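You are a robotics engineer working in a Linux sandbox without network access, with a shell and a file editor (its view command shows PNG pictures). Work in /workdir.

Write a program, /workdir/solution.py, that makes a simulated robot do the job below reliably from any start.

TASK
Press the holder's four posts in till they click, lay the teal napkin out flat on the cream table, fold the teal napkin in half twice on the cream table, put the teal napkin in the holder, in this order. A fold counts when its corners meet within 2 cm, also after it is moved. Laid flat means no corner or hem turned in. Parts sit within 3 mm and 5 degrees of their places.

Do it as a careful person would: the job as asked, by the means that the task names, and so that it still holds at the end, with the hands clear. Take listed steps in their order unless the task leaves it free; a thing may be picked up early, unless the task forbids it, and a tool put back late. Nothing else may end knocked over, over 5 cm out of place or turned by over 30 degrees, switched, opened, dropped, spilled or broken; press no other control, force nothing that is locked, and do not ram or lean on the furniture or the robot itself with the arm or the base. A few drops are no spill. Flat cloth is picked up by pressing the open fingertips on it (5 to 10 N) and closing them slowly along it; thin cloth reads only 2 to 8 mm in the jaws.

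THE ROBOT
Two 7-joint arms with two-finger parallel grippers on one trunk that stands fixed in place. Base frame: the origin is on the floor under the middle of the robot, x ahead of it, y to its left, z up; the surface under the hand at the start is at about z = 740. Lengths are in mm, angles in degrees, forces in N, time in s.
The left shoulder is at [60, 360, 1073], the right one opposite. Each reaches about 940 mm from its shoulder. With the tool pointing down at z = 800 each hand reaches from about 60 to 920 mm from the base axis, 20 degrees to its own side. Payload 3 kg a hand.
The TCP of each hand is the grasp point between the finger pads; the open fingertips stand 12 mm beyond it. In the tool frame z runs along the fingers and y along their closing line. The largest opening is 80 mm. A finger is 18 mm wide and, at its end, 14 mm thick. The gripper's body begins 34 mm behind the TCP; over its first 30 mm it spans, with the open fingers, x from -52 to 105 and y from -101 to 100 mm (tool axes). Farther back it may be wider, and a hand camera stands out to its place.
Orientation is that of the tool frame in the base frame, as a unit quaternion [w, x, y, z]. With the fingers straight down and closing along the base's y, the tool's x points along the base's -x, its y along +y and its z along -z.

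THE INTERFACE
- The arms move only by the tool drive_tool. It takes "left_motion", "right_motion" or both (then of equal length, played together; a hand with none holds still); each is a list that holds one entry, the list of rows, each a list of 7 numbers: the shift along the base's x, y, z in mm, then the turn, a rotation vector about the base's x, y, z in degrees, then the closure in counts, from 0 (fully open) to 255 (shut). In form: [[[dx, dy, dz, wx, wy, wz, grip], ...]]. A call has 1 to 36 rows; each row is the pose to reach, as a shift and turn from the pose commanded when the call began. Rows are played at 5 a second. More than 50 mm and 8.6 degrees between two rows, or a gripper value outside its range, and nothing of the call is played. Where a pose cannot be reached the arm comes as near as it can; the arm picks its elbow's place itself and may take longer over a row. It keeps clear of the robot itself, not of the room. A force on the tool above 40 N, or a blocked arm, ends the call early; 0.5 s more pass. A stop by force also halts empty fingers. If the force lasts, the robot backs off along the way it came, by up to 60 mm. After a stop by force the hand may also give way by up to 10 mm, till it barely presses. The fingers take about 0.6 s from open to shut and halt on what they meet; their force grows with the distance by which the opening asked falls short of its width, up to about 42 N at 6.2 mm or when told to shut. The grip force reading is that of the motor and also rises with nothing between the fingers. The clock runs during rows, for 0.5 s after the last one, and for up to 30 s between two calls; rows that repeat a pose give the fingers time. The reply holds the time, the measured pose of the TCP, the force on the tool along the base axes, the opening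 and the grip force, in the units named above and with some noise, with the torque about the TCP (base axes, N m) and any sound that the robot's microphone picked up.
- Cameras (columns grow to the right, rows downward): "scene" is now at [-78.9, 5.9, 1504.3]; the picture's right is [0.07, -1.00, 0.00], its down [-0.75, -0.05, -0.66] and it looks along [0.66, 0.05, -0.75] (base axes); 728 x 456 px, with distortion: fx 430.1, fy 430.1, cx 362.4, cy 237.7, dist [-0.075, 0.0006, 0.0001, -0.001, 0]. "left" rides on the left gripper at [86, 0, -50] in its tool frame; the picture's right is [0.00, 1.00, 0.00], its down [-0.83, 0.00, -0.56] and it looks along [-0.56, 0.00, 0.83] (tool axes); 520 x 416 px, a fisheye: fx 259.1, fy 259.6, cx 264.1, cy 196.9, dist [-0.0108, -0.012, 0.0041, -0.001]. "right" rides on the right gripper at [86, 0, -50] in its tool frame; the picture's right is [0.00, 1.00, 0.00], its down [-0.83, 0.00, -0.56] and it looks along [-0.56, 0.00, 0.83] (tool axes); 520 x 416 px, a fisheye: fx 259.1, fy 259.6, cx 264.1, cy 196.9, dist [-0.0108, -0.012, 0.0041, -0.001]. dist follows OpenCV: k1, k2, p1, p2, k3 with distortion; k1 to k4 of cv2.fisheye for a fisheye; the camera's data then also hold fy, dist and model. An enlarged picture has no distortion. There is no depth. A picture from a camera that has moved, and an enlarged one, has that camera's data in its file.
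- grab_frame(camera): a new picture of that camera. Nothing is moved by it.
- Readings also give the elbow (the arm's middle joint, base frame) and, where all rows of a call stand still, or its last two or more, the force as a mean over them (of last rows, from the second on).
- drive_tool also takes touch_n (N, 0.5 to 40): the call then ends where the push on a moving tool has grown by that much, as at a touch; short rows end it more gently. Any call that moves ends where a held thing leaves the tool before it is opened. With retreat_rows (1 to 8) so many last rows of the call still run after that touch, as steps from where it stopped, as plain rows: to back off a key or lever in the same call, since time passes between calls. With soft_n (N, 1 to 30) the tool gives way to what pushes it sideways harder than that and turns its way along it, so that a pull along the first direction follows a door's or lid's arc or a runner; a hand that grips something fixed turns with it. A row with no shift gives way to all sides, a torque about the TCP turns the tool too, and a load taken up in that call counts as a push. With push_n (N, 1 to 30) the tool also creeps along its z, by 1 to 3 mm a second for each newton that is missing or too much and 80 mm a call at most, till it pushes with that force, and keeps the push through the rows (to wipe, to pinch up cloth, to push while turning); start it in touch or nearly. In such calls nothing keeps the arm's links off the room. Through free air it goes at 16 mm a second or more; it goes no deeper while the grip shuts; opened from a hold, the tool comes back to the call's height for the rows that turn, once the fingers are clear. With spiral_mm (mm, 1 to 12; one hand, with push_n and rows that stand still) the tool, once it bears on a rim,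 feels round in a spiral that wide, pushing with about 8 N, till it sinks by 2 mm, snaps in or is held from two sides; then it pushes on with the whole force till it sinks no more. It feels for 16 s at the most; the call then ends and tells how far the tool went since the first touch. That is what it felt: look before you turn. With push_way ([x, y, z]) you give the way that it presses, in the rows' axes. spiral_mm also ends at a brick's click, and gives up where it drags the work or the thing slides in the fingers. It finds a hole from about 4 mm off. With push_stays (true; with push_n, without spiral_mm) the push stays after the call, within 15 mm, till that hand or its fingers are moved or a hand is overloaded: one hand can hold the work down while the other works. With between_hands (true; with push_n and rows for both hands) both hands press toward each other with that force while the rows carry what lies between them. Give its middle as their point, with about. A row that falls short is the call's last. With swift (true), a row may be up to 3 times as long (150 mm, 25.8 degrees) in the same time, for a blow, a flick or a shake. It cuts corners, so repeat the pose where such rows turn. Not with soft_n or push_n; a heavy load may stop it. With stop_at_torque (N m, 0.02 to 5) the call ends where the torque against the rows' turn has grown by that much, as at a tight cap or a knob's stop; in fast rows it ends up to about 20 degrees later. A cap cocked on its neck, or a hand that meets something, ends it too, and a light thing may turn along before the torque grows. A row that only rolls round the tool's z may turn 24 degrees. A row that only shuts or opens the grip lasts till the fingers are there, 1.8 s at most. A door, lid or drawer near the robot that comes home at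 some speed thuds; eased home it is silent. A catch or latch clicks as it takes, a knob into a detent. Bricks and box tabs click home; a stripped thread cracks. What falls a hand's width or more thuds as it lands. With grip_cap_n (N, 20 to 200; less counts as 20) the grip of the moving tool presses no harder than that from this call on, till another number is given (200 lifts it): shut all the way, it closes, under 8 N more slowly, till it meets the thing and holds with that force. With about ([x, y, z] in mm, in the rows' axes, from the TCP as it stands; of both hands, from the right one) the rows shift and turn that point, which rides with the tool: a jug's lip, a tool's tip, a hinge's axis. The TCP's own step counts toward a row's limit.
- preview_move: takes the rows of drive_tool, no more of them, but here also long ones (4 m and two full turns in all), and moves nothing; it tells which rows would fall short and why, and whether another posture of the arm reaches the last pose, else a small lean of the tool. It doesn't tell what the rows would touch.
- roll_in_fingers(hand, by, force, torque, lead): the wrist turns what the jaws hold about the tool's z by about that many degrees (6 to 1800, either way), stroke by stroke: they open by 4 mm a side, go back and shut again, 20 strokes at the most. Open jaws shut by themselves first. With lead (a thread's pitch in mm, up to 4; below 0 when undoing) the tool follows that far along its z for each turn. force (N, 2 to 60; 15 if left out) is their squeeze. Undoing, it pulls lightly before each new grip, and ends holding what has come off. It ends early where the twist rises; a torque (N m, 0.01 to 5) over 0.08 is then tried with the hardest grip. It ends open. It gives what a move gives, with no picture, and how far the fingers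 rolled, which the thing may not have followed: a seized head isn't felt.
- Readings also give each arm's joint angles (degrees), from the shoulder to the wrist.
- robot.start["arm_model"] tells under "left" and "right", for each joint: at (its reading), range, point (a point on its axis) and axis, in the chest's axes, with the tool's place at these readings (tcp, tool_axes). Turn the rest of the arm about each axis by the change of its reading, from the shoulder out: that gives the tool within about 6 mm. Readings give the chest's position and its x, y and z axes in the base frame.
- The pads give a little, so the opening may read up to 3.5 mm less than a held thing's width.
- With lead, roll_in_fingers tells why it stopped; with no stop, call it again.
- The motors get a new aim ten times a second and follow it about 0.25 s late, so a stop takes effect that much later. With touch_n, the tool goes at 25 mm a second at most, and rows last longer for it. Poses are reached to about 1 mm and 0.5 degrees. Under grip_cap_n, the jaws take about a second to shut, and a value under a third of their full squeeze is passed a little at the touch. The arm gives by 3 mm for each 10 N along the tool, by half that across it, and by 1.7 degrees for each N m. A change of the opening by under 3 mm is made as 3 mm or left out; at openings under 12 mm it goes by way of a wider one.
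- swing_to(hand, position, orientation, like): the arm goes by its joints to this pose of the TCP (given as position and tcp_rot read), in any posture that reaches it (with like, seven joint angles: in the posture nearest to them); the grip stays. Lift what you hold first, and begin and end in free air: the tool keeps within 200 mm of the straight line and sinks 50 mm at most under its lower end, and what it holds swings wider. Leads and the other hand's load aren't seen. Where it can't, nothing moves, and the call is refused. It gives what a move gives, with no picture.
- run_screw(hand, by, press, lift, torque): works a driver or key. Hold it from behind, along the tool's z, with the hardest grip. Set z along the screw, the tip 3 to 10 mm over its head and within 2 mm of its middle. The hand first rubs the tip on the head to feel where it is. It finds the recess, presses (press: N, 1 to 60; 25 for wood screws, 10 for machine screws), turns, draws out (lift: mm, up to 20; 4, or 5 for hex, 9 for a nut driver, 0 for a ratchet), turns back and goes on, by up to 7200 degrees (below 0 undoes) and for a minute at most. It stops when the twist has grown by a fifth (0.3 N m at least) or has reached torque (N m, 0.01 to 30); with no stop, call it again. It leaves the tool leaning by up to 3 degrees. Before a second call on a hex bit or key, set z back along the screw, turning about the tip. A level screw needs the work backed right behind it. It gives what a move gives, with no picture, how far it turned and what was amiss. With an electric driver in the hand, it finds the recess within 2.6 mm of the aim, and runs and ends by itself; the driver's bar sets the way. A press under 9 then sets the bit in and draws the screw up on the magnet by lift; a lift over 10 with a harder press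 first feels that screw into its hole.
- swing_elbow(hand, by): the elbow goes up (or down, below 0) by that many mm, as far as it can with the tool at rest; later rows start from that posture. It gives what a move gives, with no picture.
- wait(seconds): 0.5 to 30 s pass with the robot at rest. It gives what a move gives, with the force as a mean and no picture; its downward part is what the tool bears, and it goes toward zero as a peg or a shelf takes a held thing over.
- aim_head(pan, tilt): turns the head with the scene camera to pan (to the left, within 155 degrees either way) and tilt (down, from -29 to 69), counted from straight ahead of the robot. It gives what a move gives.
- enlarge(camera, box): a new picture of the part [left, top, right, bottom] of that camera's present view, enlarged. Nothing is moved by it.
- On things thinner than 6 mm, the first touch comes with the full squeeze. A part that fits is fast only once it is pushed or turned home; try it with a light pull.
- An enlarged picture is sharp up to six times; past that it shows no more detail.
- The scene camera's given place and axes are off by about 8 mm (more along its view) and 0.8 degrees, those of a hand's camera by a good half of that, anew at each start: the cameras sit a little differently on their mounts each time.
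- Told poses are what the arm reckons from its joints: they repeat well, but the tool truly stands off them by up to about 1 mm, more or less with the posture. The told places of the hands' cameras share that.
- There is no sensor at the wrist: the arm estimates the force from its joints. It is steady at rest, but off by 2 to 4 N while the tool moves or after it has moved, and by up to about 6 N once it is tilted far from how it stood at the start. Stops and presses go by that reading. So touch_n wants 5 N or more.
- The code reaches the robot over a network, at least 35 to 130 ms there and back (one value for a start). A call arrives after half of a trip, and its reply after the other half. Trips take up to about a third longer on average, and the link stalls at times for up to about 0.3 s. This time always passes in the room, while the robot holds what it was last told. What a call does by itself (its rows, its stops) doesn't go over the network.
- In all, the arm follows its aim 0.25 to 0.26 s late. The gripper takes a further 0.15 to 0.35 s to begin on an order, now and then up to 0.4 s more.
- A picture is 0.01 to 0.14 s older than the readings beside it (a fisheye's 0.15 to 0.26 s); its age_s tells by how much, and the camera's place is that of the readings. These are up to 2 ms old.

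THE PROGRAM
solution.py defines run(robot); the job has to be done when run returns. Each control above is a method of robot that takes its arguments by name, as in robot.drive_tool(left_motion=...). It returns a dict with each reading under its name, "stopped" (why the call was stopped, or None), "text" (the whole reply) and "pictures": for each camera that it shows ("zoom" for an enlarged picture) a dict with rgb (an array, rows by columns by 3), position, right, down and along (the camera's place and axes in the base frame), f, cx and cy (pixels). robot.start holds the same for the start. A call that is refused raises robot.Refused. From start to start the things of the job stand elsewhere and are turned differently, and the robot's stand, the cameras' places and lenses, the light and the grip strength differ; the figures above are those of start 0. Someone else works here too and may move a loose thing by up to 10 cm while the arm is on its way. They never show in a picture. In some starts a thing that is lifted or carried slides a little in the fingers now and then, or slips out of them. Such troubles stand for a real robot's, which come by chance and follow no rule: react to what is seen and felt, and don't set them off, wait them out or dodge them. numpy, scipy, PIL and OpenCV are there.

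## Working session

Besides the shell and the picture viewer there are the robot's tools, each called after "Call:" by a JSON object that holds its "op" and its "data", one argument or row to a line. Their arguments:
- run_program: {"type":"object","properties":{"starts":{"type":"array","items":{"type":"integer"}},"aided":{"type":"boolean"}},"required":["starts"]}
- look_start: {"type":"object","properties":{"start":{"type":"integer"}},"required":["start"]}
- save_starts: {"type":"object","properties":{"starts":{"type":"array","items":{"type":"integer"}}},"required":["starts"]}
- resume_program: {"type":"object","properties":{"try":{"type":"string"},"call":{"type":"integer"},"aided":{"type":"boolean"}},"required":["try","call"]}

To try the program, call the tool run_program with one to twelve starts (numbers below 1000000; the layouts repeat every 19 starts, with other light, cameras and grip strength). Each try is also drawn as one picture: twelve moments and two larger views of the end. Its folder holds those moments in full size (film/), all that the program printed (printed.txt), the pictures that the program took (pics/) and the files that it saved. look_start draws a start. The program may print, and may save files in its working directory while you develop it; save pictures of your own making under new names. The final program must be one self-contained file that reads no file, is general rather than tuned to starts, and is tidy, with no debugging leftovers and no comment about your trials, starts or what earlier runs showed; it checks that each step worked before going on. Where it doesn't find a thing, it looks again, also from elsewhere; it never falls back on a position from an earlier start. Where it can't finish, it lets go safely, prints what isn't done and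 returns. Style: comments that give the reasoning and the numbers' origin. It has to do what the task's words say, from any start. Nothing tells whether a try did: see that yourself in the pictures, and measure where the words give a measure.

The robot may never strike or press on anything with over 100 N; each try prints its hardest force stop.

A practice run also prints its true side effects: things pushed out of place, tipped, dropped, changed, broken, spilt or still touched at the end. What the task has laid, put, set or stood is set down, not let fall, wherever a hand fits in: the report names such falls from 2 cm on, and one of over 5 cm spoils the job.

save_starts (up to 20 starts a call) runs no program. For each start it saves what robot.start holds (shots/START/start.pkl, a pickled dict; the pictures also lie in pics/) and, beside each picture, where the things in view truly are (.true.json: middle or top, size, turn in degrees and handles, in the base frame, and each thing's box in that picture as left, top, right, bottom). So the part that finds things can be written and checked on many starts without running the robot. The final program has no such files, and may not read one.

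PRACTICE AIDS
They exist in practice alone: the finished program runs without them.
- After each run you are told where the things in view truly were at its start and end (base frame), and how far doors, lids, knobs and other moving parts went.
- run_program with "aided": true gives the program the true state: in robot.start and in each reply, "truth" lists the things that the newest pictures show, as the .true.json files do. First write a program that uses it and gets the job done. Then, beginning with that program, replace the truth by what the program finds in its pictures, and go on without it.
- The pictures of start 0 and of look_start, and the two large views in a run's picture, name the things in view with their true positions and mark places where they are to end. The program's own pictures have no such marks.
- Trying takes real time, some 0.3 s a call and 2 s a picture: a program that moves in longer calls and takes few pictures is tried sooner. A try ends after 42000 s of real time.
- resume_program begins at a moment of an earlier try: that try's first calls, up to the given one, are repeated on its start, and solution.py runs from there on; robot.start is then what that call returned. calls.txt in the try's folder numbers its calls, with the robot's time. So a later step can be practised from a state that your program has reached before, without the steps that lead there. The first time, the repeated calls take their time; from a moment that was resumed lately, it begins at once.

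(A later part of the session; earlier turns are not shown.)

```bash
cd /workdir; cat src/b_vision.py; cat src/zdev.py
```

```text
# ---- The things, as measured on them ----
TABLE_SIZE = (690.0, 990.0)
HOLDER_SIDE, HOLDER_Z = 270.0, 758.0
HOLES = 121.0 * np.array([[1, 0], [0, 1], [-1, 0], [0, -1]])   # one in the middle of each side
HOLE_RADIUS = 7.3
BLOCK_SIZE, BLOCK_Z = (200.0, 40.0), 758.0
SEATS = np.array([[-75.0, 0], [-25, 0], [25, 0], [75, 0]])     # the posts' places in the block
POST_RADIUS, POST_LENGTH, POST_FOOT_Z = 7.0, 69.0, 744.0       # block and holder take 14 mm of it
BALL_RADIUS = 7.6                                              # a post ends in a ball at its top
POST_SEEN = 0.35                                               # posts score 0.5 to 0.8, bare table under 0.2
# The cameras' mount errors by the description: degrees, then mm, most along the view.
MOUNT_SPREAD = {camera: share * np.array([0.8, 0.8, 0.8, 8.0, 8.0, 20.0])
                for camera, share in (("scene", 1.0), ("left", 0.6), ("right", 0.6))}


# ---- Finding the rigid things ----

def tints(view, cream=np.zeros(3), blur=0.7):
    """Log red/green, log green/blue and log brightness, each less the table's own value.

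    Ratios hardly change in shadow, and taking the table as zero removes a camera's
    colour cast. In the first, teal is under -0.3, beech near 0.17, the holder near 0.35.
    """
    logs = np.log(cv2.GaussianBlur(view.rgb.astype(np.float32), (0, 0), blur) + 4.0)
    out = np.dstack([logs[..., 0] - logs[..., 1], logs[..., 1] - logs[..., 2], logs[..., 1]])
    return (out - cream).astype(np.float32)


def seen(view, points, margin=4):
    """Which points fall into the picture; a hand camera's own fingers and dark rim are left out."""
    uv = view.project(points)
    inside = np.all((uv > margin) & (uv < view.size - margin), axis=-1)
    if view.picture.get("model") == "fisheye":
        xy = (uv - view.middle) / view.focal
        # The fingertips begin 0.25 rad under the axis; the lens is dark beyond 1.05 rad.
        inside &= (xy[..., 1] < 0.24) & (np.linalg.norm(xy, axis=-1) < 1.0)
    return inside


def cream_of(view, area):
    """The table's tints in this camera: it fills most of that area, so the median is its own."""
    chart = Chart(np.mean(area, 0), 500.0, 8.0)
    grid = chart.grid(TABLE_Z)
    return np.median(view.sample(grid, tints(view))[chart.mask(area) & seen(view, grid)], axis=0)


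def best_rectangle(chart, score, size, angles, rim=0.0):
    """The pose at which a rectangle covers the most score, and its mean score there.

    With a rim, the score in a band that wide round it counts against it.
    """
    best = (-np.inf, None)
    half = math.ceil((math.hypot(*size) / 2 + 1.5 * rim) / chart.step) * chart.step
    stencil = Chart((0, 0), half, chart.step)
    for angle in angles:
        inner = stencil.mask(placed(rectangle(*size), (0, 0, angle)))
        band = stencil.mask(placed(rectangle(size[0] + 2 * rim, size[1] + 2 * rim), (0, 0, angle))) & ~inner
        kernel = inner / inner.sum() - band / max(band.sum(), 1)
        fit = cv2.filter2D(score.astype(np.float32), -1, kernel.astype(np.float32), borderType=cv2.BORDER_CONSTANT)
        _, value, _, cell = cv2.minMaxLoc(fit)
        if value > best[0]:
            best = (value, np.array([*chart.places(cell), angle]))
    return best[1], best[0]


def find_table(view, cream):
    chart = Chart((680.0, 50.0), np.array([560.0, 680.0]), 4.0)
    t = view.sample(chart.grid(TABLE_Z), tints(view, cream, 1.2))
    # The walls are yellower by 0.3, the counter is bluer by 0.12, the table's front is darker.
    top = (np.abs(t[..., 0]) < 0.06) & (t[..., 1] > -0.075) & (t[..., 1] < 0.12) & (t[..., 2] > -0.3)
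    pose, share = best_rectangle(chart, top, TABLE_SIZE, np.arange(-8.0, 8.1, 1.0))
    return pose if share > 0.5 else None


def box_edges(view, feature, pose, size, top_z, reach, light=None):
    """Points (place, side) of a flat box's outline, where the feature falls off outward."""
    corners = placed(rectangle(*size), pose)
    steps = np.arange(-reach, reach + 0.01, 0.25)
    found = []
    for side in range(4):
        a, b = corners[side], corners[(side + 1) % 4]
        out = -left_of(unit(b - a))
        # Where the camera sees the side face, the outline is that face's lower edge. A dark face runs
        # into its shadow there, so with `light` given the step from the top to the face is taken.
        slant = (view.eye[:2] - a) @ out / (view.eye[2] - top_z)
        image, z = (light, top_z) if light is not None and slant > 0.2 else (feature, TABLE_Z if slant > 0 else top_z)
        count = int(dist(a, b) / 4)
        feet = a + np.linspace(0.08, 0.92, count)[:, None] * (b - a)
        lines = feet[:, None] + steps[:, None] * out
        lines = np.dstack([lines, np.full(lines.shape[:2], z)])
        fall = -ndimage.gaussian_filter1d(view.sample(lines, image), 3.0, order=1, mode="nearest")
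        fall = ndimage.uniform_filter1d(fall, 3, axis=0)
        for row, i in enumerate(fall.argmax(1)):
            if 0 < i < len(steps) - 1 and fall[row, i] > 0.012 and seen(view, lines[row, i]):
                found.append((lines[row, i, :2], side))
    return found


def fit_box(view, feature, pose, size, top_z, reaches, slack, light=None):
    """A flat box's pose from its outline, and how many points of each side lie within `slack` of it."""
    for reach in reaches:
        edges = box_edges(view, feature, pose, size, top_z, reach, light)
        if len(edges) < 30:
            return pose, np.zeros(4, int)
        points, sides = np.array([e[0] for e in edges]), np.array([e[1] for e in edges])
        halves = np.where(sides % 2 == 0, size[1], size[0]) / 2

        def misfit(q):
            outward = np.array([heading(q[2] - 90 + 90 * s) for s in range(4)])[sides]
            return np.sum((points - q[:2]) * outward, axis=1) - halves

        pose = optimize.least_squares(misfit, pose, loss="soft_l1", f_scale=slack / 2).x
        fit = optimize.least_squares(misfit, pose, loss="cauchy", f_scale=slack / 2)
        pose = fit.x
    return pose, np.bincount(sides[np.abs(fit.fun) < slack], minlength=4)


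def find_holder(view, cream, table, loaded=False):
    """The holder's pose, or None. Glare gives parts of it the table's tint, so its outline decides.

    With `loaded`, the napkin may cover half of it.
    """
    chart = Chart(table, np.array([370.0, 520.0]), 3.0)
    grid = chart.grid(HOLDER_Z - 5)
    t = tints(view, cream)
    wood = np.clip(np.minimum(t[..., 0] / 0.2, 0.2 - t[..., 2] / 0.4), 0, 1) + loaded * 0.5 * (t[..., 0] < -0.15)
    score = view.sample(grid, wood.astype(np.float32)) * (seen(view, grid) & chart.mask(placed(rectangle(*TABLE_SIZE), table)))
    pose, share = best_rectangle(chart, score, (HOLDER_SIDE,) * 2, np.arange(-45.0, 45.0, 2.0), 20.0)
    if share < 0.3:
        return None
    outline = np.clip((t[..., 0] - 0.6 * t[..., 2]) / 0.5, 0, 1) * (t[..., 0] > -0.1)
    pose, counts = fit_box(view, outline, pose, (HOLDER_SIDE,) * 2, HOLDER_Z, (28.0, 12.0, 8.0), 4.0, t[..., 2])
    log("   holder", pose, round(share, 2), counts)  # DEV
    return pose if min(counts[0] + counts[2], counts[1] + counts[3]) >= 20 else None


def find_hole(view, guess, reach):
    """The middle of the dark hole within `reach` of a guess, or None."""
    if not seen(view, at(guess, HOLDER_Z), 12):
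        return None
    chart = Chart(guess, reach + 15.0, 0.5)
    light = np.log(view.sample(chart.grid(HOLDER_Z)).astype(np.float32).mean(2) + 6.0)
    radius = np.hypot(*(np.indices((51, 51)) - 25)) * chart.step
    disc, ring = radius < HOLE_RADIUS - 1, (radius > HOLE_RADIUS + 1.5) & (radius < 12.5)
    contrast = cv2.filter2D(light, -1, (ring / ring.sum() - disc / disc.sum()).astype(np.float32))
    contrast[np.linalg.norm(chart.grid(0)[..., :2] - guess[:2], axis=-1) > reach] = 0
    _, value, _, cell = cv2.minMaxLoc(contrast)
    if value < 0.25:
        return None
    # The rim is where it gets lighter outward; a circle through it is not misled by a shiny bottom.
    spokes = np.array([heading(a) for a in range(0, 360, 12)])
    steps = np.arange(3.0, 11.6, 0.25)
    rays = chart.places(cell) + spokes[:, None] * steps[:, None]
    profile = view.sample(np.dstack([rays, np.full(rays.shape[:2], HOLDER_Z)]), view.rgb.astype(np.float32)).mean(2)
    rim = rays[np.arange(len(spokes)), ndimage.gaussian_filter1d(profile, 3.0, order=1, mode="nearest").argmax(1)]
    fit = optimize.least_squares(lambda c: np.linalg.norm(rim - c[:2], axis=1) - c[2],
                                 [*chart.places(cell), HOLE_RADIUS], loss="cauchy", f_scale=0.4)
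    return fit.x[:2] if abs(fit.x[2] - HOLE_RADIUS) < 1.3 and np.median(np.abs(fit.fun)) < 0.7 else None


def holes_in(view, holder):
    """{number: place} of the holes that this view shows; nothing unless three or more form the holder's pattern."""
    found = {k: find_hole(view, guess, 15.0) for k, guess in enumerate(placed(HOLES, holder))}
    found = {k: place for k, place in found.items() if place is not None}
    if len(found) < 3:
        return {}
    # As complex numbers the places are shift + turn * pattern; a camera's error changes the scale a little.
    pattern = np.c_[np.ones(len(found)), HOLES[list(found)] @ [1, 1j]]
    places = np.array(list(found.values())) @ [1, 1j]
    misfit = pattern @ np.linalg.lstsq(pattern, places, rcond=None)[0] - places
    return found if np.abs(misfit).max() < 2.5 else {}


def fit_mounts(sightings, holder):
    """The cameras' mount errors and the holder's pose from (camera, picture, hole, pixel) sightings."""
    cameras = sorted({s[0] for s in sightings})

    def misfit(x):
        holes = placed(HOLES, x[:3])
        errors = {c: x[3 + 6 * i:9 + 6 * i] for i, c in enumerate(cameras)}
        # The told poses are good to about 0.7 mm, which weighs the holes against the spreads.
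        out = [(View(picture, errors[c]).on_level(pixel, HOLDER_Z)[0] - holes[k]) / 0.7
               for c, picture, k, pixel in sightings]
        return np.concatenate(out + [errors[c] / MOUNT_SPREAD[c] for c in cameras])

    fit = optimize.least_squares(misfit, np.r_[holder, np.zeros(6 * len(cameras))], loss="soft_l1", f_scale=2.0)
    log("   mounts", {c: fit.x[3 + 6 * i:9 + 6 * i] for i, c in enumerate(cameras)}, "rms", round(0.7 * np.sqrt(np.mean(fit.fun[:2 * len(sightings)] ** 2)), 2), "n", len(sightings), "holder", fit.x[:3])  # DEV
    return {c: fit.x[3 + 6 * i:9 + 6 * i] for i, c in enumerate(cameras)}, fit.x[:3]


def post_contrast(view, colours, feet, axes, sunk=0.0):
    """How well posts with these feet and axes (n by 3) fit the picture, `sunk` deep in a hole.

    One score each for the two sides, the ball and the foot: beech inside, another colour outside.
    """
    def units(v):
        return v / np.linalg.norm(v, axis=-1, keepdims=True)

    sight = units(feet + POST_LENGTH / 2 * axes - view.eye)
    across = units(np.cross(axes, sight))
    over = np.cross(sight, across)
    rim = np.cross(axes, across) * np.where(np.sum(axes * sight, 1, keepdims=True) < 0, 1, -1)
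    arc = np.array([heading(a) for a in np.linspace(20, 160, 10)])
    # Each mark: its place along the axis, across it, over it and on the foot's rim; its way out across and over.
    marks = np.array([(t, side * POST_RADIUS, 0, 0, side, 0) for side in (-1, 1) for t in np.linspace(sunk + 2, 52, 10)]
                     + [(POST_LENGTH - BALL_RADIUS, BALL_RADIUS * c, BALL_RADIUS * s, 0, c, s) for c, s in arc]
                     + [(sunk, POST_RADIUS * c, 0, POST_RADIUS * s, 0.5 * c, -1) for c, s in arc])
    places = feet[:, None] + marks[:, :4] @ np.stack([axes, across, over, rim], 1)
    outward = units(marks[:, 4:] @ np.stack([across, over], 1))
    inside, outside = (view.sample(places + s * outward, colours) for s in (-1.2, 1.2))
    step = np.linalg.norm((inside - outside) * [3, 3, 1], axis=-1)
    step = step / (step + 0.5) * np.clip(inside[..., 0] / 0.1, 0, 1) * seen(view, places)
    return step.reshape(-1, 4, 10).mean(2)


def find_upright_post(view, cream, guess, foot_z, reach):
    """The place of the upright post that fits best within `reach` of a guess, and its score."""
    colours, sunk = tints(view, cream), HOLDER_Z - foot_z if foot_z > TABLE_Z else 0.0
    place, best = np.asarray(guess[:2], float), []
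    # The last word is the foot's: the camera's mount was measured at that distance, not at the ball's.
    for half, step, parts in ((reach, 1.0, [0, 1, 2, 3]), (3.0, 0.25, [0, 1, 3])):
        feet = Chart(place, half, step).grid(foot_z).reshape(-1, 3)
        score = post_contrast(view, colours, feet, np.tile(UP, (len(feet), 1)), sunk)[:, parts].prod(1)
        place = feet[score.argmax(), :2]
        best.append(score.max() ** (1 / len(parts)))
    log("   post", place, "score", np.round(best, 2).tolist())  # DEV
    return place, best[0]


def yellowness(colours):
    """How much yellower than the table a colour is for its brightness: lit beech 0.15 to 0.25, all else under 0."""
    return colours[..., 1] + 0.55 * np.minimum(colours[..., 2], 0)


def find_lying_post(view, cream, guess, level):
    """The pose (middle, angle from foot to ball) of the post lying near a guessed one, and its score."""
    colours, pose = tints(view, cream), guess
    for half, step, turns in ((18.0, 1.5, range(-12, 13, 4)), (2.0, 0.5, range(-3, 4))):
        middles = Chart(pose, half, step).grid(level + POST_RADIUS).reshape(-1, 3)
        angles = [pose[2] + turn + flip for turn in turns for flip in (0, 180)]
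        axes = [np.tile(at(heading(angle), 0), (len(middles), 1)) for angle in angles]
        score = np.array([post_contrast(view, colours, middles - POST_LENGTH / 2 * a, a).prod(1) for a in axes])
        i, k = np.unravel_index(score.argmax(), score.shape)
        pose = np.r_[middles[k, :2], angles[i]]
    strip = placed(np.dstack(np.meshgrid(np.arange(-30, 30.1, 0.5), np.arange(-7, 7.1, 0.5))), pose)
    strip = view.sample(np.dstack([strip, np.full(strip.shape[:2], level + POST_RADIUS)]), colours)
    # The ball's end is the one with the neck, a crease 12 mm in from the end.
    crease = np.linalg.norm(ndimage.gaussian_filter(strip, (2, 2, 0), order=(0, 2, 0)).mean(0), axis=-1)
    if crease[9:27].max() > crease[-27:-9].max():
        pose[2] += 180
    log("   lying", pose, round(score.max() ** 0.25, 2), "crease", round(crease[9:27].max() * 1000, 1), round(crease[-27:-9].max() * 1000, 1), "yellow", round(float(np.median(yellowness(strip))), 2))  # DEV
    return pose, score.max() ** 0.25 * (np.median(yellowness(strip)) > 0.05)


def find_beech_bar(view, cream, table, known):
    """The pose of the post-sized patch of beech outside the known things (sets of points), or None."""
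    chart = Chart(table, np.array([345.0, 495.0]), 2.0)
    grid = chart.grid(TABLE_Z + 12)
    score = np.clip(yellowness(view.sample(grid, tints(view, cream))) / 0.1 - 0.3, 0, 1)
    score *= seen(view, grid) & chart.mask(placed(rectangle(TABLE_SIZE[0] - 24, TABLE_SIZE[1] - 30), table))
    for points in known:
        shade = view.eye + (points - view.eye) * (grid[0, 0, 2] - view.eye[2]) / (points[:, 2:] - view.eye[2])
        hull = cv2.convexHull(shade[:, :2].astype(np.float32))[:, 0]
        score[ndimage.binary_dilation(chart.mask(hull), iterations=4)] = 0
    pose, share = best_rectangle(chart, score, (60.0, 12.0), np.arange(0.0, 180.0, 7.5), 12.0)
    log("   bar", pose, round(share, 2))  # DEV
    return pose if share > 0.3 else None


def beech_map(view, cream):
    """How like beech each pixel is, 0 to 1. Shadows on the table are tinted too, but darker for it."""
    t = tints(view, cream)
    return np.clip((t[..., 0] + 0.5 * t[..., 1] + 0.22 * np.minimum(t[..., 2], 0)) / 0.2, 0, 1) * (t[..., 0] < 0.42)


def find_block(view, cream, table, holder):
    chart = Chart(table, np.array([360.0, 510.0]), 2.5)
    grid = chart.grid(BLOCK_Z - 6)
    free = chart.mask(placed(rectangle(TABLE_SIZE[0] - 8, TABLE_SIZE[1] - 8), table)) & seen(view, grid)
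    free &= ~chart.mask(placed(rectangle(HOLDER_SIDE + 24, HOLDER_SIDE + 24), holder))
    score = view.sample(grid, beech_map(view, cream)) * free
    pose, share = best_rectangle(chart, score, BLOCK_SIZE, np.arange(-90.0, 90.0, 3.0), 14.0)
    return pose if share > 0.35 else None


def refine_block(view, cream, pose):
    """The block's pose from its outline in a close view, or None if the outline isn't there."""
    pose, counts = fit_box(view, beech_map(view, cream), pose, BLOCK_SIZE, BLOCK_Z, (12.0, 5.0, 3.0), 1.2)
    log("   block", pose, counts)  # DEV
    return pose if counts.sum() >= 35 and counts[1] + counts[3] >= 3 else None
SAVED=[]
def nap(rig):
    t=rig.now.get('truth') or []; t=t['things'] if isinstance(t,dict) else t
    return next((x for x in t if x['name']=='teal napkin'),None)
def corners(rig):
    n=nap(rig); return None if n is None else np.array(n['own_corners'])
def keep(room,tag,v,camera='scene'):
    SAVED.append(dict(tag=tag,camera=camera,picture=v.picture,mount=room.rig.mount[camera],cream=room.cream[camera],truth=nap(room.rig),table=room.table,holder=room.holder,block=room.block))
    pickle.dump(SAVED,open('seen.pkl','wb'))
def dump_state(room):
    pickle.dump(dict(mount=room.rig.mount,cream=room.cream,table=room.table,holder=room.holder,block=room.block,home=room.home,lane=room.lane,seated=room.seated),open('state.pkl','wb'))
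def restore(room):
    import base64
    s=pickle.loads(base64.b64decode(STATE)); room.rig.mount.update(s.pop('mount')); room.__dict__.update(s); dump_state(room)
def told(rig):
    n=nap(rig)
    if n is None: return ''
    C=np.array(n['own_corners']); d=lambda i,j: round(dist(C[i],C[j]))
    return f"| open {n['lies_open']} top {n['top_z']:.0f} hems {d(0,1)} {d(1,2)} {d(2,3)} {d(3,0)} diag {d(0,2)} {d(1,3)} z {C[:,2].astype(int)}"
def centring(rig,poses,ahead,offset):
    C=corners(rig)
    if C is None: return ''
    C=C[:,:2]; s=C@ahead; lo,hi=C[s<s.mean()],C[s>=s.mean()]; a=left_of(ahead); out=[]
    for h,p in poses.items():
        f=lambda S: np.interp(p.p[:2]@a,*zip(*sorted((c@a,c@ahead) for c in S))) if np.ptp(S@a)>100 else (S@ahead).mean()
        out.append(round(float(p.p[:2]@ahead-(f(lo)+f(hi))/2),1))
    return out,'border ok' if (C[0]-C.mean(0))@offset>0 else 'BORDER WRONG'
HOLDERS=np.array([[604, -82], [653, -169], [452, -187], [489, -148], [570, -197], [602, -277], [557, -118], [490, -12], [662, -166], [627, -216], [660, -147], [669, -214], [530, -87], [694, -195], [519, -75], [468, -175], [546, -122], [789, -148], [729, -228]])
def K(room): return int(np.argmin(np.linalg.norm(HOLDERS-room.home[:2],axis=1)))
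def corner_truth(rig,view,place):
    C=corners(rig)
    if C is None: return ''
    k=int(np.argmin(np.linalg.norm(C[:,:2]-place,axis=1))); out=unit(C[k,:2]-C[:,:2].mean(0))
    return f"c{k} out {(C[k,:2]-place)@out:.0f} z {C[k,2]-740:.0f}"
def near_truth(rig,place,ahead,across):
    C=corners(rig)
    if C is None: return ''
    return [(k,round((c[:2]-place)@ahead),round((c[:2]-place)@across)) for k,c in enumerate(C) if dist(c[:2],place)<45 and c[2]<770]
def probe(H,tag):
    rig=H.rig
    if 'truth' not in rig.now: return
    for h in H.pinches: keep(H.room,tag,rig.look(h),h)
    C=corners(rig)
    if C is None: return
    hold=Hold(H.poses()); F=np.array([at(heading(hold.angle),0),at(heading(hold.angle+90),0),UP]); h=next(iter(H.pinches))
    log('  @'+tag,round(hold.gap),[rig.width(h) for h in H.pinches],[(F@(c-rig.pose(h).p)).round().astype(int).tolist() for c in C])
```

```bash
cd /workdir; cat > /tmp/e1.py <<'EOF'
import sys; sys.path.insert(0,'/tmp')
from ed import *
between(A,'def reaches(','def wrist_bend','''def reaches(hand, pose, spare=0.0):
    """Whether the arm gets there with its last joint in range and its elbow off the wall on the left."""
    wrist, (low, high) = wrist_of(hand, pose), ROLL_RANGE[hand]
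    if not (ARM_MIN + spare <= dist(wrist, SHOULDER[hand]) <= ARM_MAX - spare and low <= pose.yaw - bearing(hand, pose.p) <= high):
        return False
    # With the hand high and drawn in, the arm also swivels its elbow outward, by up to 50 mm.
    return hand == "right" or (elbow_of(hand, wrist)[1] < max(ELBOW_MAX_Y, wrist[1])
                               and dist(pose.p[:2], SHOULDER[hand][:2]) > np.interp(pose.p[2], (880, 900, 1000), (0, 300, 365)))


''')
sub(F,'''        if way > 0: probe(self, "open"); self.shift(2 * UP, speed=30); self.shift(at(45 * heading(Hold(self.poses()).angle), 0), speed=30)  # DEV
''','')
sub(G,"if agreement < 0.5:     # it has been moved; cloth that is in its place scores 0.8 and more",
      "if agreement < 0.3:     # it has been moved; flat cloth in its place scores 0.8 and more, a heap 0.5")
between(G,'    def lay_way(','    # -- laying it flat','''    def lay_way(self, hold, end, angle, grip, way):
        """The ways that lift the cloth and that lay it down behind the hands, which stop at `end`.

        Where the reach allows, the hem first touches on a slope of 1 in 3, so it trails and cannot tuck
        under; from then on the hands go ahead faster than they sink, which draws the cloth straight.
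        """
        ahead, (length, hang, last) = way * heading(angle), LAYS[grip]
        for lead in (140, 110, 80, 55, 30, 10, -15):
            start = end - (length + lead) * ahead
            if start[0] > NEAREST_X and hold.poses(start, TOUCH_Z + hang + 35, angle):
                break
        marks = ((length + lead, hang + 5), (length - 25, hang - 55)) + last
        return (hold.lift_way(start, TOUCH_Z + hang + 35, angle),
                [hold.poses(end - back * ahead, TOUCH_Z + z, angle) for back, z in marks])

''')
sub(G,'''NEAREST_X = 310.0       # the hands fold up no closer to the trunk
''','''NEAREST_X = 310.0       # the hands fold up no closer to the trunk
# By what the napkin is held: how far it then trails, how deep it hangs, and (way to go, height) at the end of laying it.
LAYS = {"tip": (450.0, 420.0, ((55, 32), (22, 9), (0, 8))), "tips": (350.0, 320.0, ((55, 32), (22, 9), (0, 8))),
        "hem": (370.0, 355.0, ((70, 50), (0, 30)))}
''')
between(G,'    def spread(','    # -- folding','''    def spread(self, outline, grip, pinches, angle, way):
        """Takes the napkin up by those pinches, draws it taut and lays it down; False if no way is found."""
        hands = self.hands
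        # Either way, a flat napkin's near hem then lies where the left hand can lift it high.
        end = np.array([max(815, self.near + 400) if way > 0 else 450, self.room.lane + 200 * heading(angle)[1]])

        def route(hold):
            lift = self.lay_way(hold, end, angle, grip, way)[0]
            hold.gap = hold.gap and max(hold.gap, 290.0 if grip == "hem" else WIDEST_HOLD)
            return lift + self.lay_way(hold, end, angle, grip, way)[1]

        poses = hands.plan(pinches, route)
        if poses is None:
            return False
        log(" move", grip, way, {h: p.place.astype(int) for h, p in pinches.items()})  # DEV
        self.tried += [(hand, pinch.place) for hand, pinch in pinches.items()]
        sights = self.sight(outline, pinches, poses)
        if sights is None:
            return True
        poses = shifted(poses, {hand: shift for hand, (_, shift) in sights.items()})
        hands.pinch(poses)
        for hand, pose in poses.items():
            deeper = pose.moved(at(12 * unit(outline.middle - pose.p[:2]), 0))
            if not hands.holds(hand) and self.room.clear(hand, deeper, 56.0):
                hands.pinch({hand: deeper}, 56.0)
        if all(map(hands.holds, poses)):
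            if hands.carry(route(Hold(hands.poses()))[:5], 200):
                hands.draw_taut(WIDEST_HOLD, 8.0)
            log("  hang", round(Hold(hands.poses()).gap), [self.rig.width(h) for h in poses], told(self.rig))  # DEV
            self.laid = end, way * heading(angle)
            if hands.carry(self.lay_way(Hold(hands.poses()), end, angle, grip, way)[1], 150) and grip == "hem":
                hands.iron_out()
                return True
        hands.let_go()
        return True

''')
sub(G,'''            for _, pinches, angle, way in self.moves(outline):
                by_hem = any(next(iter(pinches.values())).sweep)
''','''            for _, grip, pinches, angle, way in self.moves(outline):
                by_hem = grip == "hem"
''')
sub(G,"self.spread(outline, pinches, angle, -way if flip else way)","self.spread(outline, grip, pinches, angle, -way if flip else way)")
sub(G,"moves.append((worth, pinches, 0, way))",'moves.append((worth, "tips", pinches, 0, way))')
sub(G,"moves.append((worth + 3, rakes, 0, way))",'moves.append((worth + 3, "hem", rakes, 0, way))')
sub(G,'''        for tip, hand, angle in itertools.product(outline.tips, HANDS, (-35, -15)):
            moves.append((self.tip_worth(tip) - 1.5 - angle / 70, {hand: self.tip_pinch(tip)}, angle, 1))
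        # Some chance keeps a move that achieved nothing from coming again and again.
        return sorted(moves, key=lambda move: -move[0] - 0.6 * self.chance.random())
''','''        for tip, hand, angle in itertools.product(outline.tips, HANDS, (-45, -35, -15)):
            moves.append((self.tip_worth(tip) - 1 - abs(angle + 35) / 70, "tip", {hand: self.tip_pinch(tip)}, angle, 1))

        def rank(move):     # a pinch that has left the cloth where it was is not worth making again and again
            repeats = sum(hand in move[2] and dist(place, move[2][hand].place) < 12 for hand, place in self.tried)
            return repeats - move[0] - 0.6 * self.chance.random()

        return sorted(moves, key=rank)
''')
sub(G,'"""(worth, pinches, angle, way) of','"""(worth, grip, pinches, angle, way) of')
sub(G,'''        self.chance = np.random.default_rng(0)
''','''        self.tried = []     # (hand, place) of the pinches made so far
        self.chance = np.random.default_rng(0)
''')
EOF
python3 /tmp/e1.py; cat /tmp/off.py; python3 src/build.py z0.py; python3 /tmp/t21.py
```

```text
import sys,pickle,numpy as np
sys.path.insert(0,'/workdir/src')
from dev import load_mod
m=load_mod()
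def room_for(run):
    s=pickle.load(open(f'/workdir/runs/{run}/state.pkl','rb'))
    r=m.Room.__new__(m.Room); r.__dict__.update(s); r.in_block=[]
    class R:
        def pose(self,h): return m.PARK[h]
        def can_follow(self,w): return True
    r.rig=R(); return r
2419 lines
table 770 20 [655.  80.]
    {'l': ([488.0, 238.0], 0, -6), 'r': ([488.0, -68.0], 0, 0)}
    {'l': ([471.0, 69.0], -60, 0), 'r': ([542.0, -54.0], 120, 15)}
    {'l': ([491.0, 29.0], -60, 5), 'r': ([562.0, -94.0], 120, 10)}
    {'l': ([621.0, 137.0], -60, 5), 'r': ([692.0, 14.0], 120, 10)}
table 720 70 [655. 100.]
    {'l': ([438.0, 288.0], 0, -6), 'r': ([438.0, -18.0], 0, 0)}
    {'l': ([471.0, 89.0], -60, 0), 'r': ([542.0, -34.0], 120, 15)}
    {'l': ([491.0, 49.0], -60, 5), 'r': ([562.0, -74.0], 120, 10)}
    {'l': ([611.0, 151.0], -60, 5), 'r': ([682.0, 28.0], 120, 10)}
table 670 20 [655.  80.]
    {'l': ([428.0, 238.0], 0, -6), 'r': ([428.0, -68.0], 0, 0)}
    {'l': ([471.0, 69.0], -60, 0), 'r': ([542.0, -54.0], 120, 15)}
    {'l': ([491.0, 29.0], -60, 5), 'r': ([562.0, -94.0], 120, 10)}
    {'l': ([621.0, 137.0], -60, 5), 'r': ([692.0, 14.0], 120, 10)}
table 620 70 [655. 100.]
    {'l': ([428.0, 288.0], 0, -15), 'r': ([428.0, -18.0], 0, 0)}
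    {'l': ([471.0, 89.0], -60, 0), 'r': ([542.0, -34.0], 120, 15)}
    {'l': ([491.0, 49.0], -60, 5), 'r': ([562.0, -74.0], 120, 10)}
    {'l': ([611.0, 151.0], -60, 5), 'r': ([682.0, 28.0], 120, 10)}
table 570 20 [605.  80.]
    {'l': ([428.0, 238.0], 0, -6), 'r': ([428.0, -68.0], 0, 0)}
    None
    {'left': 1, 'right': 10}
    {'l': ([441.0, 29.0], -60, 0), 'r': ([512.0, -94.0], 120, 15)}
    {'l': ([606.0, 157.0], -60, 5), 'r': ([677.0, 34.0], 120, 10)}
table 570 70 [605. 100.]
    {'l': ([428.0, 288.0], 0, -15), 'r': ([428.0, -18.0], 0, 0)}
    None
    {'left': 1, 'right': 10}
    {'l': ([441.0, 49.0], -60, 0), 'r': ([512.0, -74.0], 120, 15)}
    {'l': ([596.0, 171.0], -60, 5), 'r': ([667.0, 48.0], 120, 10)}
table 570 120 [605. 150.]
    None
    {'left': 4, 'right': 9}
     {'left': <[428.  338.  753.9] yaw 0 lean [-15.  -0.]>, 'right': <[428.  32. 752.] yaw 0 lean [0. 0.]>} [(4, None), (5, None)]
     {'left': <[428.  338.  753.9] yaw 0 lean [-15.  -0.]>, 'right': <[428.   32.  752.9] yaw 0 lean [6. 0.]>} [(4, None), (5, None)]
    None
    {'left': 1, 'right': 10}
    None
    {'left': 1, 'right': 10}
    {'l': ([568.0, 205.0], -60, 5), 'r': ([639.0, 82.0], 120, 10)}
```

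```bash
cd /workdir; cat > /tmp/t22.py <<'EOF'
import sys; sys.path.insert(0,'/tmp')
from off import *
from dev import *
class O:
    def __init__(s,box,length,width): s.box,s.length,s.width=np.array(box,float),length,width
    side=m.Outline.side
room=room_for('055_start11'); room.seated={0,1,2,3}
for x,y in ((421,69),(421,89),(421,139),(441,29),(441,69),(471,69),(471,89)):
    print(x,y,[(t,round(m.wrist_bend('left',m.tilted([x,y,753],-60,t)))) for t in (-10,-5,0,5,10)], [(t,round(m.wrist_bend('right',m.tilted([x+71,y-123,753],120,t)))) for t in (5,10,15,20,25)])
for tx,ty in ((570,20),(570,70),(570,120)):
  for sx,sy in ((605,ty-20),(605,ty),(605,ty+20),(615,ty),(605,ty+40)):
    room.table=np.array([tx,ty,0.]); room.block=np.array([tx-50,ty+370,0.])
    m.Napkin.spot=np.array([sx,sy],float)
    n=m.Napkin(room); H=n.hands; plan=H.plan; R=room
    room.holder=np.array([tx+190,ty-353,0.]); out=[]
    def pl(P,route):
        p=plan(P,route); out.append(p and [round(q.tilt) for q in p.values()])
    H.plan=pl
    n.fold_first(O([635,ty+65,0],372,372))
    for d in ((-10,15),(0,0),(10,-15)): n.fold_second(O([n.spot[0]+d[0],n.spot[1]+d[1],30],372,186))
    print(tx,ty,sx,sy,out)
EOF
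python3 /tmp/t22.py
```

```text
421 69 [(-10, 39), (-5, 31), (0, 24), (5, 17), (10, 10)] [(5, 31), (10, 32), (15, 33), (20, 36), (25, 39)]
421 89 [(-10, 37), (-5, 30), (0, 23), (5, 16), (10, 9)] [(5, 32), (10, 32), (15, 34), (20, 36), (25, 39)]
421 139 [(-10, 34), (-5, 27), (0, 20), (5, 13), (10, 7)] [(5, 35), (10, 35), (15, 36), (20, 37), (25, 40)]
441 29 [(-10, 43), (-5, 36), (0, 28), (5, 21), (10, 14)] [(5, 31), (10, 32), (15, 35), (20, 38), (25, 41)]
441 69 [(-10, 40), (-5, 33), (0, 26), (5, 19), (10, 12)] [(5, 33), (10, 34), (15, 35), (20, 38), (25, 41)]
471 69 [(-10, 42), (-5, 35), (0, 28), (5, 21), (10, 15)] [(5, 36), (10, 37), (15, 39), (20, 41), (25, 44)]
471 89 [(-10, 41), (-5, 34), (0, 27), (5, 20), (10, 14)] [(5, 37), (10, 38), (15, 39), (20, 41), (25, 44)]
570 20 605 0 [[-6, 0], [0, 15], [0, 15], [5, 10]]
570 20 605 20 [[-6, 0], [0, 15], [0, 15], [5, 10]]
570 20 605 40 [[-6, 0], [0, 15], [0, 15], [0, 15]]
570 20 615 20 [[-6, 0], [0, 15], [0, 15], [5, 10]]
570 20 605 60 [[-6, 0], [0, 15], [0, 15], [0, 15]]
570 70 605 50 [[-6, 0], [0, 15], [0, 15], [0, 15]]
570 70 605 70 [[-6, 0], [0, 15], [0, 15], [0, 15]]
570 70 605 90 [[-6, 0], None, [0, 15], [0, 15]]
570 70 615 70 [[-6, 0], [0, 15], [0, 15], [0, 15]]
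570 70 605 110 [[-6, 0], None, None, [0, 15]]
570 120 605 100 [[-6, 0], None, [0, 15], [0, 15]]
570 120 605 120 [[-6, 0], None, None, [0, 15]]
570 120 605 140 [[-6, 0], None, None, None]
570 120 615 120 [None, None, None, [0, 15]]
570 120 605 160 [None, None, None, None]
```

```bash
cd /workdir; cat > /tmp/e2.py <<'EOF'
import sys; sys.path.insert(0,'/tmp')
from ed import *
between(G,'        """Where the napkin is folded','    def clear_lane','''        """Where the napkin is folded: at 655 mm both wrists are well bent; if the far wall is nearer, more to the right."""
        return np.array([655.0, max(80.0, self.room.table[1] + 30)]) - max(0.0, 620 - self.room.table[0])

''')
sub(G,"np.array([self.spot[0] + 85, room.table[1]","np.array([750.0, room.table[1]")
sub(F,'''                # With the wrist nearly straight the arm misjudges its push, by as much as 60 N.
                poses = (pose for pose in poses if self.room.clear(hand, pose, pinch.jaws) and wrist_bend(hand, pose) > 24)
                out += [(0.3 * abs(turn) + abs(pose.tilt) ** 1.1 + 0.1 * abs(yaw - bearing(hand, pinch.place)), pose)
                        for pose in itertools.islice(poses, 1 if pinch.slack else None)]
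''','''                # With the wrist nearly straight the arm misjudges its push, by as much as 60 N.
                poses = (pose for pose in poses if self.room.clear(hand, pose, pinch.jaws)
                         and wrist_bend(hand, pose) > (24 if pinch.slack else 18))
                out += [(0.3 * abs(turn) + abs(pose.tilt) ** 1.1 + 0.1 * abs(yaw - bearing(hand, pinch.place))
                         + 20 * (wrist_bend(hand, pose) < 24), pose)
                        for pose in itertools.islice(poses, 1 if pinch.slack else None)]
''')
EOF
python3 /tmp/e2.py; python3 src/build.py z0.py; sed -i 's/n.spot\[0\]+85/750/' /tmp/t21.py; python3 /tmp/t21.py | tail -22; ls -d runs/052*; cat src/lg.sh; for r in runs/052*; do echo $r $(cat $r/printed.txt | head -3) $(grep -c 'grip' $r/log.txt) $(grep -c thud $r/log.txt) $(grep 'posts done' $r/log.txt); done
```

```text
2421 lines
    {'l': ([611.0, 151.0], -60, 5), 'r': ([682.0, 28.0], 120, 10)}
table 570 20 [605.  30.]
    {'l': ([428.0, 238.0], 0, -6), 'r': ([428.0, -68.0], 0, 0)}
    {'l': ([421.0, 19.0], -60, 0), 'r': ([492.0, -104.0], 120, 15)}
    {'l': ([441.0, -21.0], -60, 5), 'r': ([512.0, -144.0], 120, 10)}
    {'l': ([631.0, 121.0], -60, 5), 'r': ([702.0, -2.0], 120, 10)}
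table 570 70 [605.  50.]
    {'l': ([428.0, 288.0], 0, -15), 'r': ([428.0, -18.0], 0, 0)}
    {'l': ([421.0, 39.0], -60, 0), 'r': ([492.0, -84.0], 120, 15)}
    {'l': ([441.0, -1.0], -60, 0), 'r': ([512.0, -124.0], 120, 15)}
    None
    {'left': 5, 'right': 10}
     {'left': <[621.4 135.7 752. ] yaw -60 lean [ 0. -0.]>, 'right': <[692.4  12.7 753.9] yaw 120 lean [-7.5 13. ]>} [(4, {'right': (<[ 485.  -307.5  976. ] yaw 90 lean [ 0. 15.]>, -15, 165)}), (5, {'right': (<[ 480.  -307.5  914. ] yaw 90 lean [ 0. 15.]>, -15, 108)}), (6, {'right': (<[ 520.  -307.5  891. ] yaw 90 lean [ 0. 15.]>, -15, 88)}), (7, {'right': (<[ 570.  -307.5  845. ] yaw 90 lean [ 0. 15.]>, -15, 44)}), (8, {'right': (<[ 610.  -307.5  806. ] yaw 90 lean [ 0. 15.]>, -15, 14)}), (9, {'right': (<[ 623.  -307.5  792. ] yaw 90 lean [ 0. 15.]>, -15, 2)})]
     {'left': <[621.4 135.7 752.7] yaw -60 lean [ 2.5 -4.3]>, 'right': <[692.4  12.7 753.4] yaw 120 lean [-5.   8.7]>} [(4, {'right': (<[ 485.  -307.5  976. ] yaw 90 lean [ 0. 10.]>, -8, 164)}), (5, {'right': (<[ 480.  -307.5  914. ] yaw 90 lean [ 0. 10.]>, -8, 108)}), (6, {'right': (<[ 520.  -307.5  891. ] yaw 90 lean [ 0. 10.]>, -8, 88)}), (7, {'right': (<[ 570.  -307.5  845. ] yaw 90 lean [ 0. 10.]>, -8, 43)}), (8, {'right': (<[ 610.  -307.5  806. ] yaw 90 lean [ 0. 10.]>, -8, 18)}), (9, {'right': (<[ 623.  -307.5  792. ] yaw 90 lean [ 0. 10.]>, -8, 6)})]
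table 570 120 [605. 100.]
    {'l': ([428.0, 338.0], 0, -15), 'r': ([428.0, 32.0], 0, 0)}
    {'l': ([421.0, 89.0], -60, 0), 'r': ([492.0, -34.0], 120, 15)}
    {'l': ([441.0, 49.0], -60, 0), 'r': ([512.0, -74.0], 120, 15)}
    None
    {'left': 5, 'right': 10}
     {'left': <[595.5 170.7 752. ] yaw -60 lean [ 0. -0.]>, 'right': <[666.5  47.8 753.9] yaw 120 lean [-7.5 13. ]>} [(4, {'right': (<[ 485.  -272.4  976. ] yaw 90 lean [ 0. 15.]>, -30, 165)}), (5, {'right': (<[ 480.  -272.4  914. ] yaw 90 lean [ 0. 15.]>, -30, 108)}), (6, {'right': (<[ 520.  -272.4  891. ] yaw 90 lean [ 0. 15.]>, -30, 88)}), (7, {'right': (<[ 570.  -272.4  845. ] yaw 90 lean [ 0. 15.]>, -30, 44)}), (8, {'right': (<[ 610.  -272.4  806. ] yaw 90 lean [ 0. 15.]>, -30, 14)}), (9, {'right': (<[ 623.  -272.4  792. ] yaw 90 lean [ 0. 15.]>, -30, 2)})]
     {'left': <[595.5 170.7 752.7] yaw -60 lean [ 2.5 -4.3]>, 'right': <[666.5  47.8 753.4] yaw 120 lean [-5.   8.7]>} [(4, {'right': (<[ 485.  -272.4  976. ] yaw 90 lean [ 0. 10.]>, -23, 164)}), (5, {'right': (<[ 480.  -272.4  914. ] yaw 90 lean [ 0. 10.]>, -23, 108)}), (6, {'right': (<[ 520.  -272.4  891. ] yaw 90 lean [ 0. 10.]>, -23, 88)}), (7, {'right': (<[ 570.  -272.4  845. ] yaw 90 lean [ 0. 10.]>, -23, 43)}), (8, {'right': (<[ 610.  -272.4  806. ] yaw 90 lean [ 0. 10.]>, -23, 18)}), (9, {'right': (<[ 623.  -272.4  792. ] yaw 90 lean [ 0. 10.]>, -23, 6)})]
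runs/052_start0
runs/052_start1
runs/052_start10
runs/052_start11
runs/052_start13
runs/052_start17
runs/052_start2
runs/052_start3
runs/052_start4
runs/052_start5
runs/052_start6
runs/052_start8
#!/bin/bash
# usage: lg.sh RUNDIR [sed range | -N for tail] [width] [extra grep -v]
f() { grep -v "ELBOW\|   holder \[\|mounts\|   block \[\|   post \[\|as was asked\|   bar \|   lying \[${4:+\|$4}" $1/log.txt | sed 's/; the commanded pose.*{/ {/; s/stopped in //; s/ lean \[ *-\?0\.[0-9]* *-\?0\.[0-9]* *\]//g; s/np.float64//g; s/array//g; s/\.0\b//g; s/  */ /g' | cut -c1-${3:-150}; }
if [[ $2 == -* ]]; then f "$@" | tail $2; else f "$@" | sed -n "${2:-1,40}p"; fi
runs/052_start0 Not done: napkin laid flat, folded twice and put in the holder (the napkin is not folded and in the holder). 13 3 posts done 589.9
runs/052_start1 Not done: posts pressed in; napkin laid flat, folded twice and put in the holder (a post was lost or would not go in). 8 1
runs/052_start10 Not done: napkin laid flat, folded twice and put in the holder (the napkin would not lie flat). 9 0 posts done 421.4
runs/052_start11 Not done: napkin laid flat, folded twice and put in the holder (the napkin would not lie flat). 10 0 posts done 438.7
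runs/052_start13 Not done: posts pressed in; napkin laid flat, folded twice and put in the holder (a post was lost or would not go in). 13 0
runs/052_start17 Not done: napkin laid flat, folded twice and put in the holder (the napkin is not folded and in the holder). 17 0 posts done 476.4
runs/052_start2 Not done: napkin laid flat, folded twice and put in the holder (the napkin would not lie flat). 13 2 posts done 528.5
runs/052_start3 Not done: napkin laid flat, folded twice and put in the holder (no part of the napkin can be reached). 9 0 posts done 266.5
runs/052_start4 Not done: napkin laid flat, folded twice and put in the holder (the napkin would not lie flat). 8 0 posts done 292.7
runs/052_start5 Not done: posts pressed in; napkin laid flat, folded twice and put in the holder (a post was lost or would not go in). 7 1
runs/052_start6 Not done: napkin laid flat, folded twice and put in the holder (the napkin is not folded and in the holder). 9 0 posts done 327.1
runs/052_start8 Not done: posts pressed in; napkin laid flat, folded twice and put in the holder (a post was lost or would not go in). 99 0
```

```bash
cd /workdir; cat > /tmp/e3.py <<'EOF'
import sys; sys.path.insert(0,'/tmp')
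from ed import *
between(G,'        """Where the napkin is folded','    def clear_lane','''        """Where the napkin is folded: at 655 mm both wrists are well bent, if the far wall leaves room."""
        x = min(655.0, self.room.table[0] + 35)
        return np.array([x, max(x - 575, self.room.table[1] + 32)])     # the holder needs the room on its right

''')
between(G,'''        marks = ((-140, hang + 8)''','''        def route(hold):    # the cameras''','''        marks = ((-50, hang - 28), (25, hang - 72), (NAPKIN / 2 + 38, hang - NAPKIN / 2 - 58))

        def lead(hold):
            return next((s for s in (-140, -120, -100) if hold.poses(hem + s * ahead, TOUCH_Z + hang + 35, SLANT)), -80)

        def run_up(hold):
            return [hold.poses(hem + s * ahead, TOUCH_Z + z, SLANT) for s, z in ((lead(hold), hang + 8), *marks)]

        def lift(hold):
            return hold.lift_way(hem + lead(hold) * ahead, TOUCH_Z + hang + 35, SLANT)

''')
EOF
python3 /tmp/e3.py; python3 src/build.py z0.py; python3 /tmp/t21.py | tail -18 | cut -c1-400; src/lg.sh runs/052_start1 -28 230; echo; src/lg.sh runs/052_start5 -22 230
```

```text
2425 lines
    {'l': ([471.0, 91.0], -60, 0), 'r': ([542.0, -32.0], 120, 15)}
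    {'l': ([491.0, 51.0], -60, 5), 'r': ([562.0, -72.0], 120, 10)}
    {'l': ([610.0, 152.0], -60, 5), 'r': ([681.0, 29.0], 120, 10)}
table 570 20 [605.  52.]
    {'l': ([428.0, 238.0], 0, -6), 'r': ([428.0, -68.0], 0, 0)}
    {'l': ([421.0, 41.0], -60, 0), 'r': ([492.0, -82.0], 120, 15)}
    {'l': ([441.0, 1.0], -60, 0), 'r': ([512.0, -122.0], 120, 15)}
    {'l': ([620.0, 137.0], -60, 5), 'r': ([691.0, 14.0], 120, 10)}
table 570 70 [605. 102.]
    {'l': ([428.0, 288.0], 0, -15), 'r': ([428.0, -18.0], 0, 0)}
    {'l': ([421.0, 91.0], -60, 0), 'r': ([492.0, -32.0], 120, 15)}
    {'l': ([441.0, 51.0], -60, 0), 'r': ([512.0, -72.0], 120, 15)}
    {'l': ([594.0, 172.0], -60, 10), 'r': ([665.0, 49.0], 120, 5)}
table 570 120 [605. 152.]
    {'l': ([428.0, 338.0], 0, -15), 'r': ([428.0, 32.0], 0, 0)}
    {'l': ([421.0, 141.0], -60, 0), 'r': ([492.0, 18.0], 120, 15)}
    {'l': ([441.0, 101.0], -60, 0), 'r': ([512.0, -22.0], 120, 15)}
    {'l': ([567.0, 206.0], -60, 5), 'r': ([638.0, 83.0], 120, 10)}
 heard thud, thud, thud 153.4
 peck <[ 741.1 -251.6 799. ] yaw 9> [ 740.5 -251.6 789.4] [-1.2 -1.4 1. ] t 157.3
 pinch <[604.5 186.3 752. ] yaw 0> off [ 0.8 -0.3 7.6] F [5.4] w [6.6] t 211.9
 grip left <[528.4 398.1 785. ] yaw -11> w 0 t 278.1
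 grip left <[480.3 407.4 785. ] yaw -1> w 13.9 t 297.4
 seat offset [-0.5 -0.7]
 peck <[607. 133. 781.] yaw -23> [607.5 132.7 781.1] [-0.9 1.8 8.8] t 308
 grip right <[609.8 134.2 782. ] yaw 42> w 13.9 t 326.9
 aim right [ 741.6 -252.8] [-0. 1.2] True [([742, -254, 836], 0, -160)] <[ 741.8 -252.7 843.5] yaw 99>
 peck <[ 741.4 -251.6 799. ] yaw 9> [ 741.3 -252.3 790.2] [ 0.6 0. -0.1] t 363.2
 heard snap 364.8
 push 12 <[ 741.4 -252.3 785.9] yaw 9> [-4.3 -1.1 12.7] t 364.8
 grip left <[431. 418.8 785. ] yaw -1> w 13.9 t 388.2
 seat offset [-0.8 -0.6]
 peck <[607. 133. 781.] yaw -23> [608.3 132.5 781.7] [-3.7 1.2 8.6] t 402.1
 grip right <[612. 134.5 782. ] yaw 42> w 13.9 t 421.5
 aim right [736.4 -80.2] [-0.4 1.6] True [([736, -80, 835], 0, -147)] <[736.2 -80. 844.1] yaw 112>
 peck <[735.5 -78.9 799. ] yaw 23> [735.9 -78.8 800. ] [-4.7 -2.5 9.2] t 455.9
 peck <[734.1 -79.5 800. ] yaw 23> [734.6 -79.9 791.7] [-1.2 -0.5 -0.8] t 462.9
 push 12 <[735.2 -79.5 788.6] yaw 22> [-4.1 -2.5 12.6] t 464.5
 heard snap 472.8
 push 30 <[737.2 -78.9 825.1] yaw 22> [-7. -4.8 29.5] t 472.8
 pinch <[504.2 -3.8 752. ] yaw 0> off [ 0.6 -0.1 5.9] F [5.2] w [4.6] t 530.4
 examine [ 693. -175. 150.] [((0), True, ([ 667.6, -141. , 519. ]), 758), ((0.24051784237984322), False, ([ 653.4, -122.7]), 758)] [([735, -80, 779], 0, 123), ([740, -253, 779], 0, 110), ([563, -85, 779], 0, -131)]
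 examine [977. 463. 52.5] [((0), True, ([998.2, 493.9, 409.5]), 740), ((0.08562974500022275), False, ([988.1, 462.5]), 740)] [([735, -80, 779], 0, 123), ([740, -253, 779], 0, 110), ([563, -85, 779], 0, -131)]
 examine [ 707. -205. 82.5] [((0), True, ([ 674.9, -199.1, 449.5]), 758), ((0.47951556745388263), False, ([ 658.6, -178.2]), 758)] [([735, -80, 779], 0, 123), ([740, -253, 779], 0, 110), ([563, -85, 779], 0, -131)]
 examine [977. 461. 52.5] [((0), True, ([1001.7, 473.4, 403.5]), 740), ((0.0834566752342078), False, ([994.6, 453.5]), 740)] [([735, -80, 779], 0, 123), ([740, -253, 779], 0, 110), ([563, -85, 779], 0, -131)]
SEE end [550. 196. -20.] 168 159 fill 0.742 cell 0 area 20 C 0 | open 0.16 top 797 hems 93 122 93 27 diag 69 78 z [741 741 744 741] t 719

 pinch <[513.1 133.3 752. ] yaw 0> off [ 0.5 -0. 8.1] F [5.4] w [7.6] t 640.4
 examine [ 595. -361. 82.5] [((0), True, ([ 600.5, -372. , 263.5]), 758), ((0.40829305765900303), False, ([ 538.1, -338.1]), 758)] [([329, 329, 778], 0, -54), ([616, -398, 779], 0, 38), ([588, -156, 779], 0, -160)]
 examine [ 717. -191. 97.5] [((0), True, ([ 683.8, -202.5, 281.5]), 758), ((0.5089938856909901), False, ([ 658.4, -197.7]), 758)] [([329, 329, 778], 0, -54), ([616, -398, 779], 0, 38), ([588, -156, 779], 0, -160)]
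 examine [ 595. -361. 82.5] [((0), True, ([ 563.5, -374. , 277.5]), 758), ((0.38506764210289474), False, ([ 537.4, -354.1]), 758)] [([329, 329, 778], 0, -54), ([616, -398, 779], 0, 38), ([588, -156, 779], 0, -160)]
 examine [ 717. -193. 97.5] [((0), True, ([ 683.3, -204.9, 291.5]), 758), ((0.5728176219004564), False, ([ 657.9, -182.9]), 758)] [([329, 329, 778], 0, -54), ([616, -398, 779], 0, 38), ([588, -156, 779], 0, -160)]
 examine [ 595. -363. 82.5] [((0), True, ([ 599.5, -374. , 261.5]), 758), ((0.401091068581445), False, ([ 534.9, -363.2]), 758)] [([329, 329, 778], 0, -54), ([616, -398, 779], 0, 38), ([588, -156, 779], 0, -160)]
 examine [ 715. -191. 112.5] [((0), True, ([ 682.4, -205.5, 306.5]), 758), ((0.4304107878351174), False, ([ 652.2, -204.2]), 758)] [([329, 329, 778], 0, -54), ([616, -398, 779], 0, 38), ([588, -156, 779], 0, -160)]
 examine [ 699. -149. 7.5] [((0), True, ([ 687.6, -144.9, 185.5]), 758), ((0.04311281747440428), False, ([ 709.1, -139.4]), 758)] [([329, 329, 778], 0, -54), ([616, -398, 779], 0, 38), ([588, -156, 779], 0, -160)]
 examine [ 695. -191. 120.] [((0), True, ([ 702.7, -169.1, 112. ]), 758), ((0.11459743301871464), False, ([ 676.8, -179.7]), 758)] [([329, 329, 778], 0, -54), ([616, -398, 779], 0, 38), ([588, -156, 779], 0, -160)]
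 examine [ 633. -183. 112.5] [((0), True, ([ 605.7, -163.2, 457.5]), 758)] [([329, 329, 778], 0, -54), ([616, -398, 779], 0, 38), ([588, -156, 779], 0, -160)]
 examine [ 697. -377. 82.5] [((0), True, ([ 690.7, -359.8, 264.5]), 758), ((0.3006157631792828), False, ([ 637.6, -362.6]), 758)] [([329, 329, 778], 0, -54), ([616, -398, 779], 0, 38), ([588, -156, 779], 0, -160)]
 examine [ 553. -391. 30.] [((0), True, ([ 538.1, -401.1, 379. ]), 758), ((0.31016278451438334), False, ([ 505.2, -374.9]), 758)] [([329, 329, 778], 0, -54), ([616, -398, 779], 0, 38), ([588, -156, 779], 0, -160)]
 grip left <[328.2 328.3 785. ] yaw 36 lean [-16.2 -11.8]> w 14 t 776.7
 seat offset [-1.6 1. ]
 peck <[535. -67. 781.] yaw -42 lean [-14.8 13.3]> [535.7 -67.6 780.6] [-1.9 7.9 8.7] t 787.9
 grip right <[538.5 -68. 782. ] yaw 32> w 14 t 806.7
 aim right [ 722. -264.] [0.6 0.2] True [([722, -263, 837], 0, -161)] <[ 722.2 -264. 843.6] yaw 98>
 peck <[ 722.6 -263.7 799. ] yaw 8> [ 723.2 -263.8 798.3] [ 0.4 -1. 7.7] t 837.5
 peck <[ 721.1 -263.9 798.3] yaw 8> [ 721.5 -263.7 789.9] [ 0.4 -2.3 0.8] t 843.4
 heard snap 844.9
 push 12 <[ 721.7 -263.6 785.9] yaw 8> [-2.1 -2.4 12.7] t 844.9
SEE end [698. -2. 6.] 188 132 fill 0.685 cell 0 area 17 C 0 | open 0.14 top 800 hems 97 96 56 86 diag 75 53 z [741 741 780 744] t 852
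```

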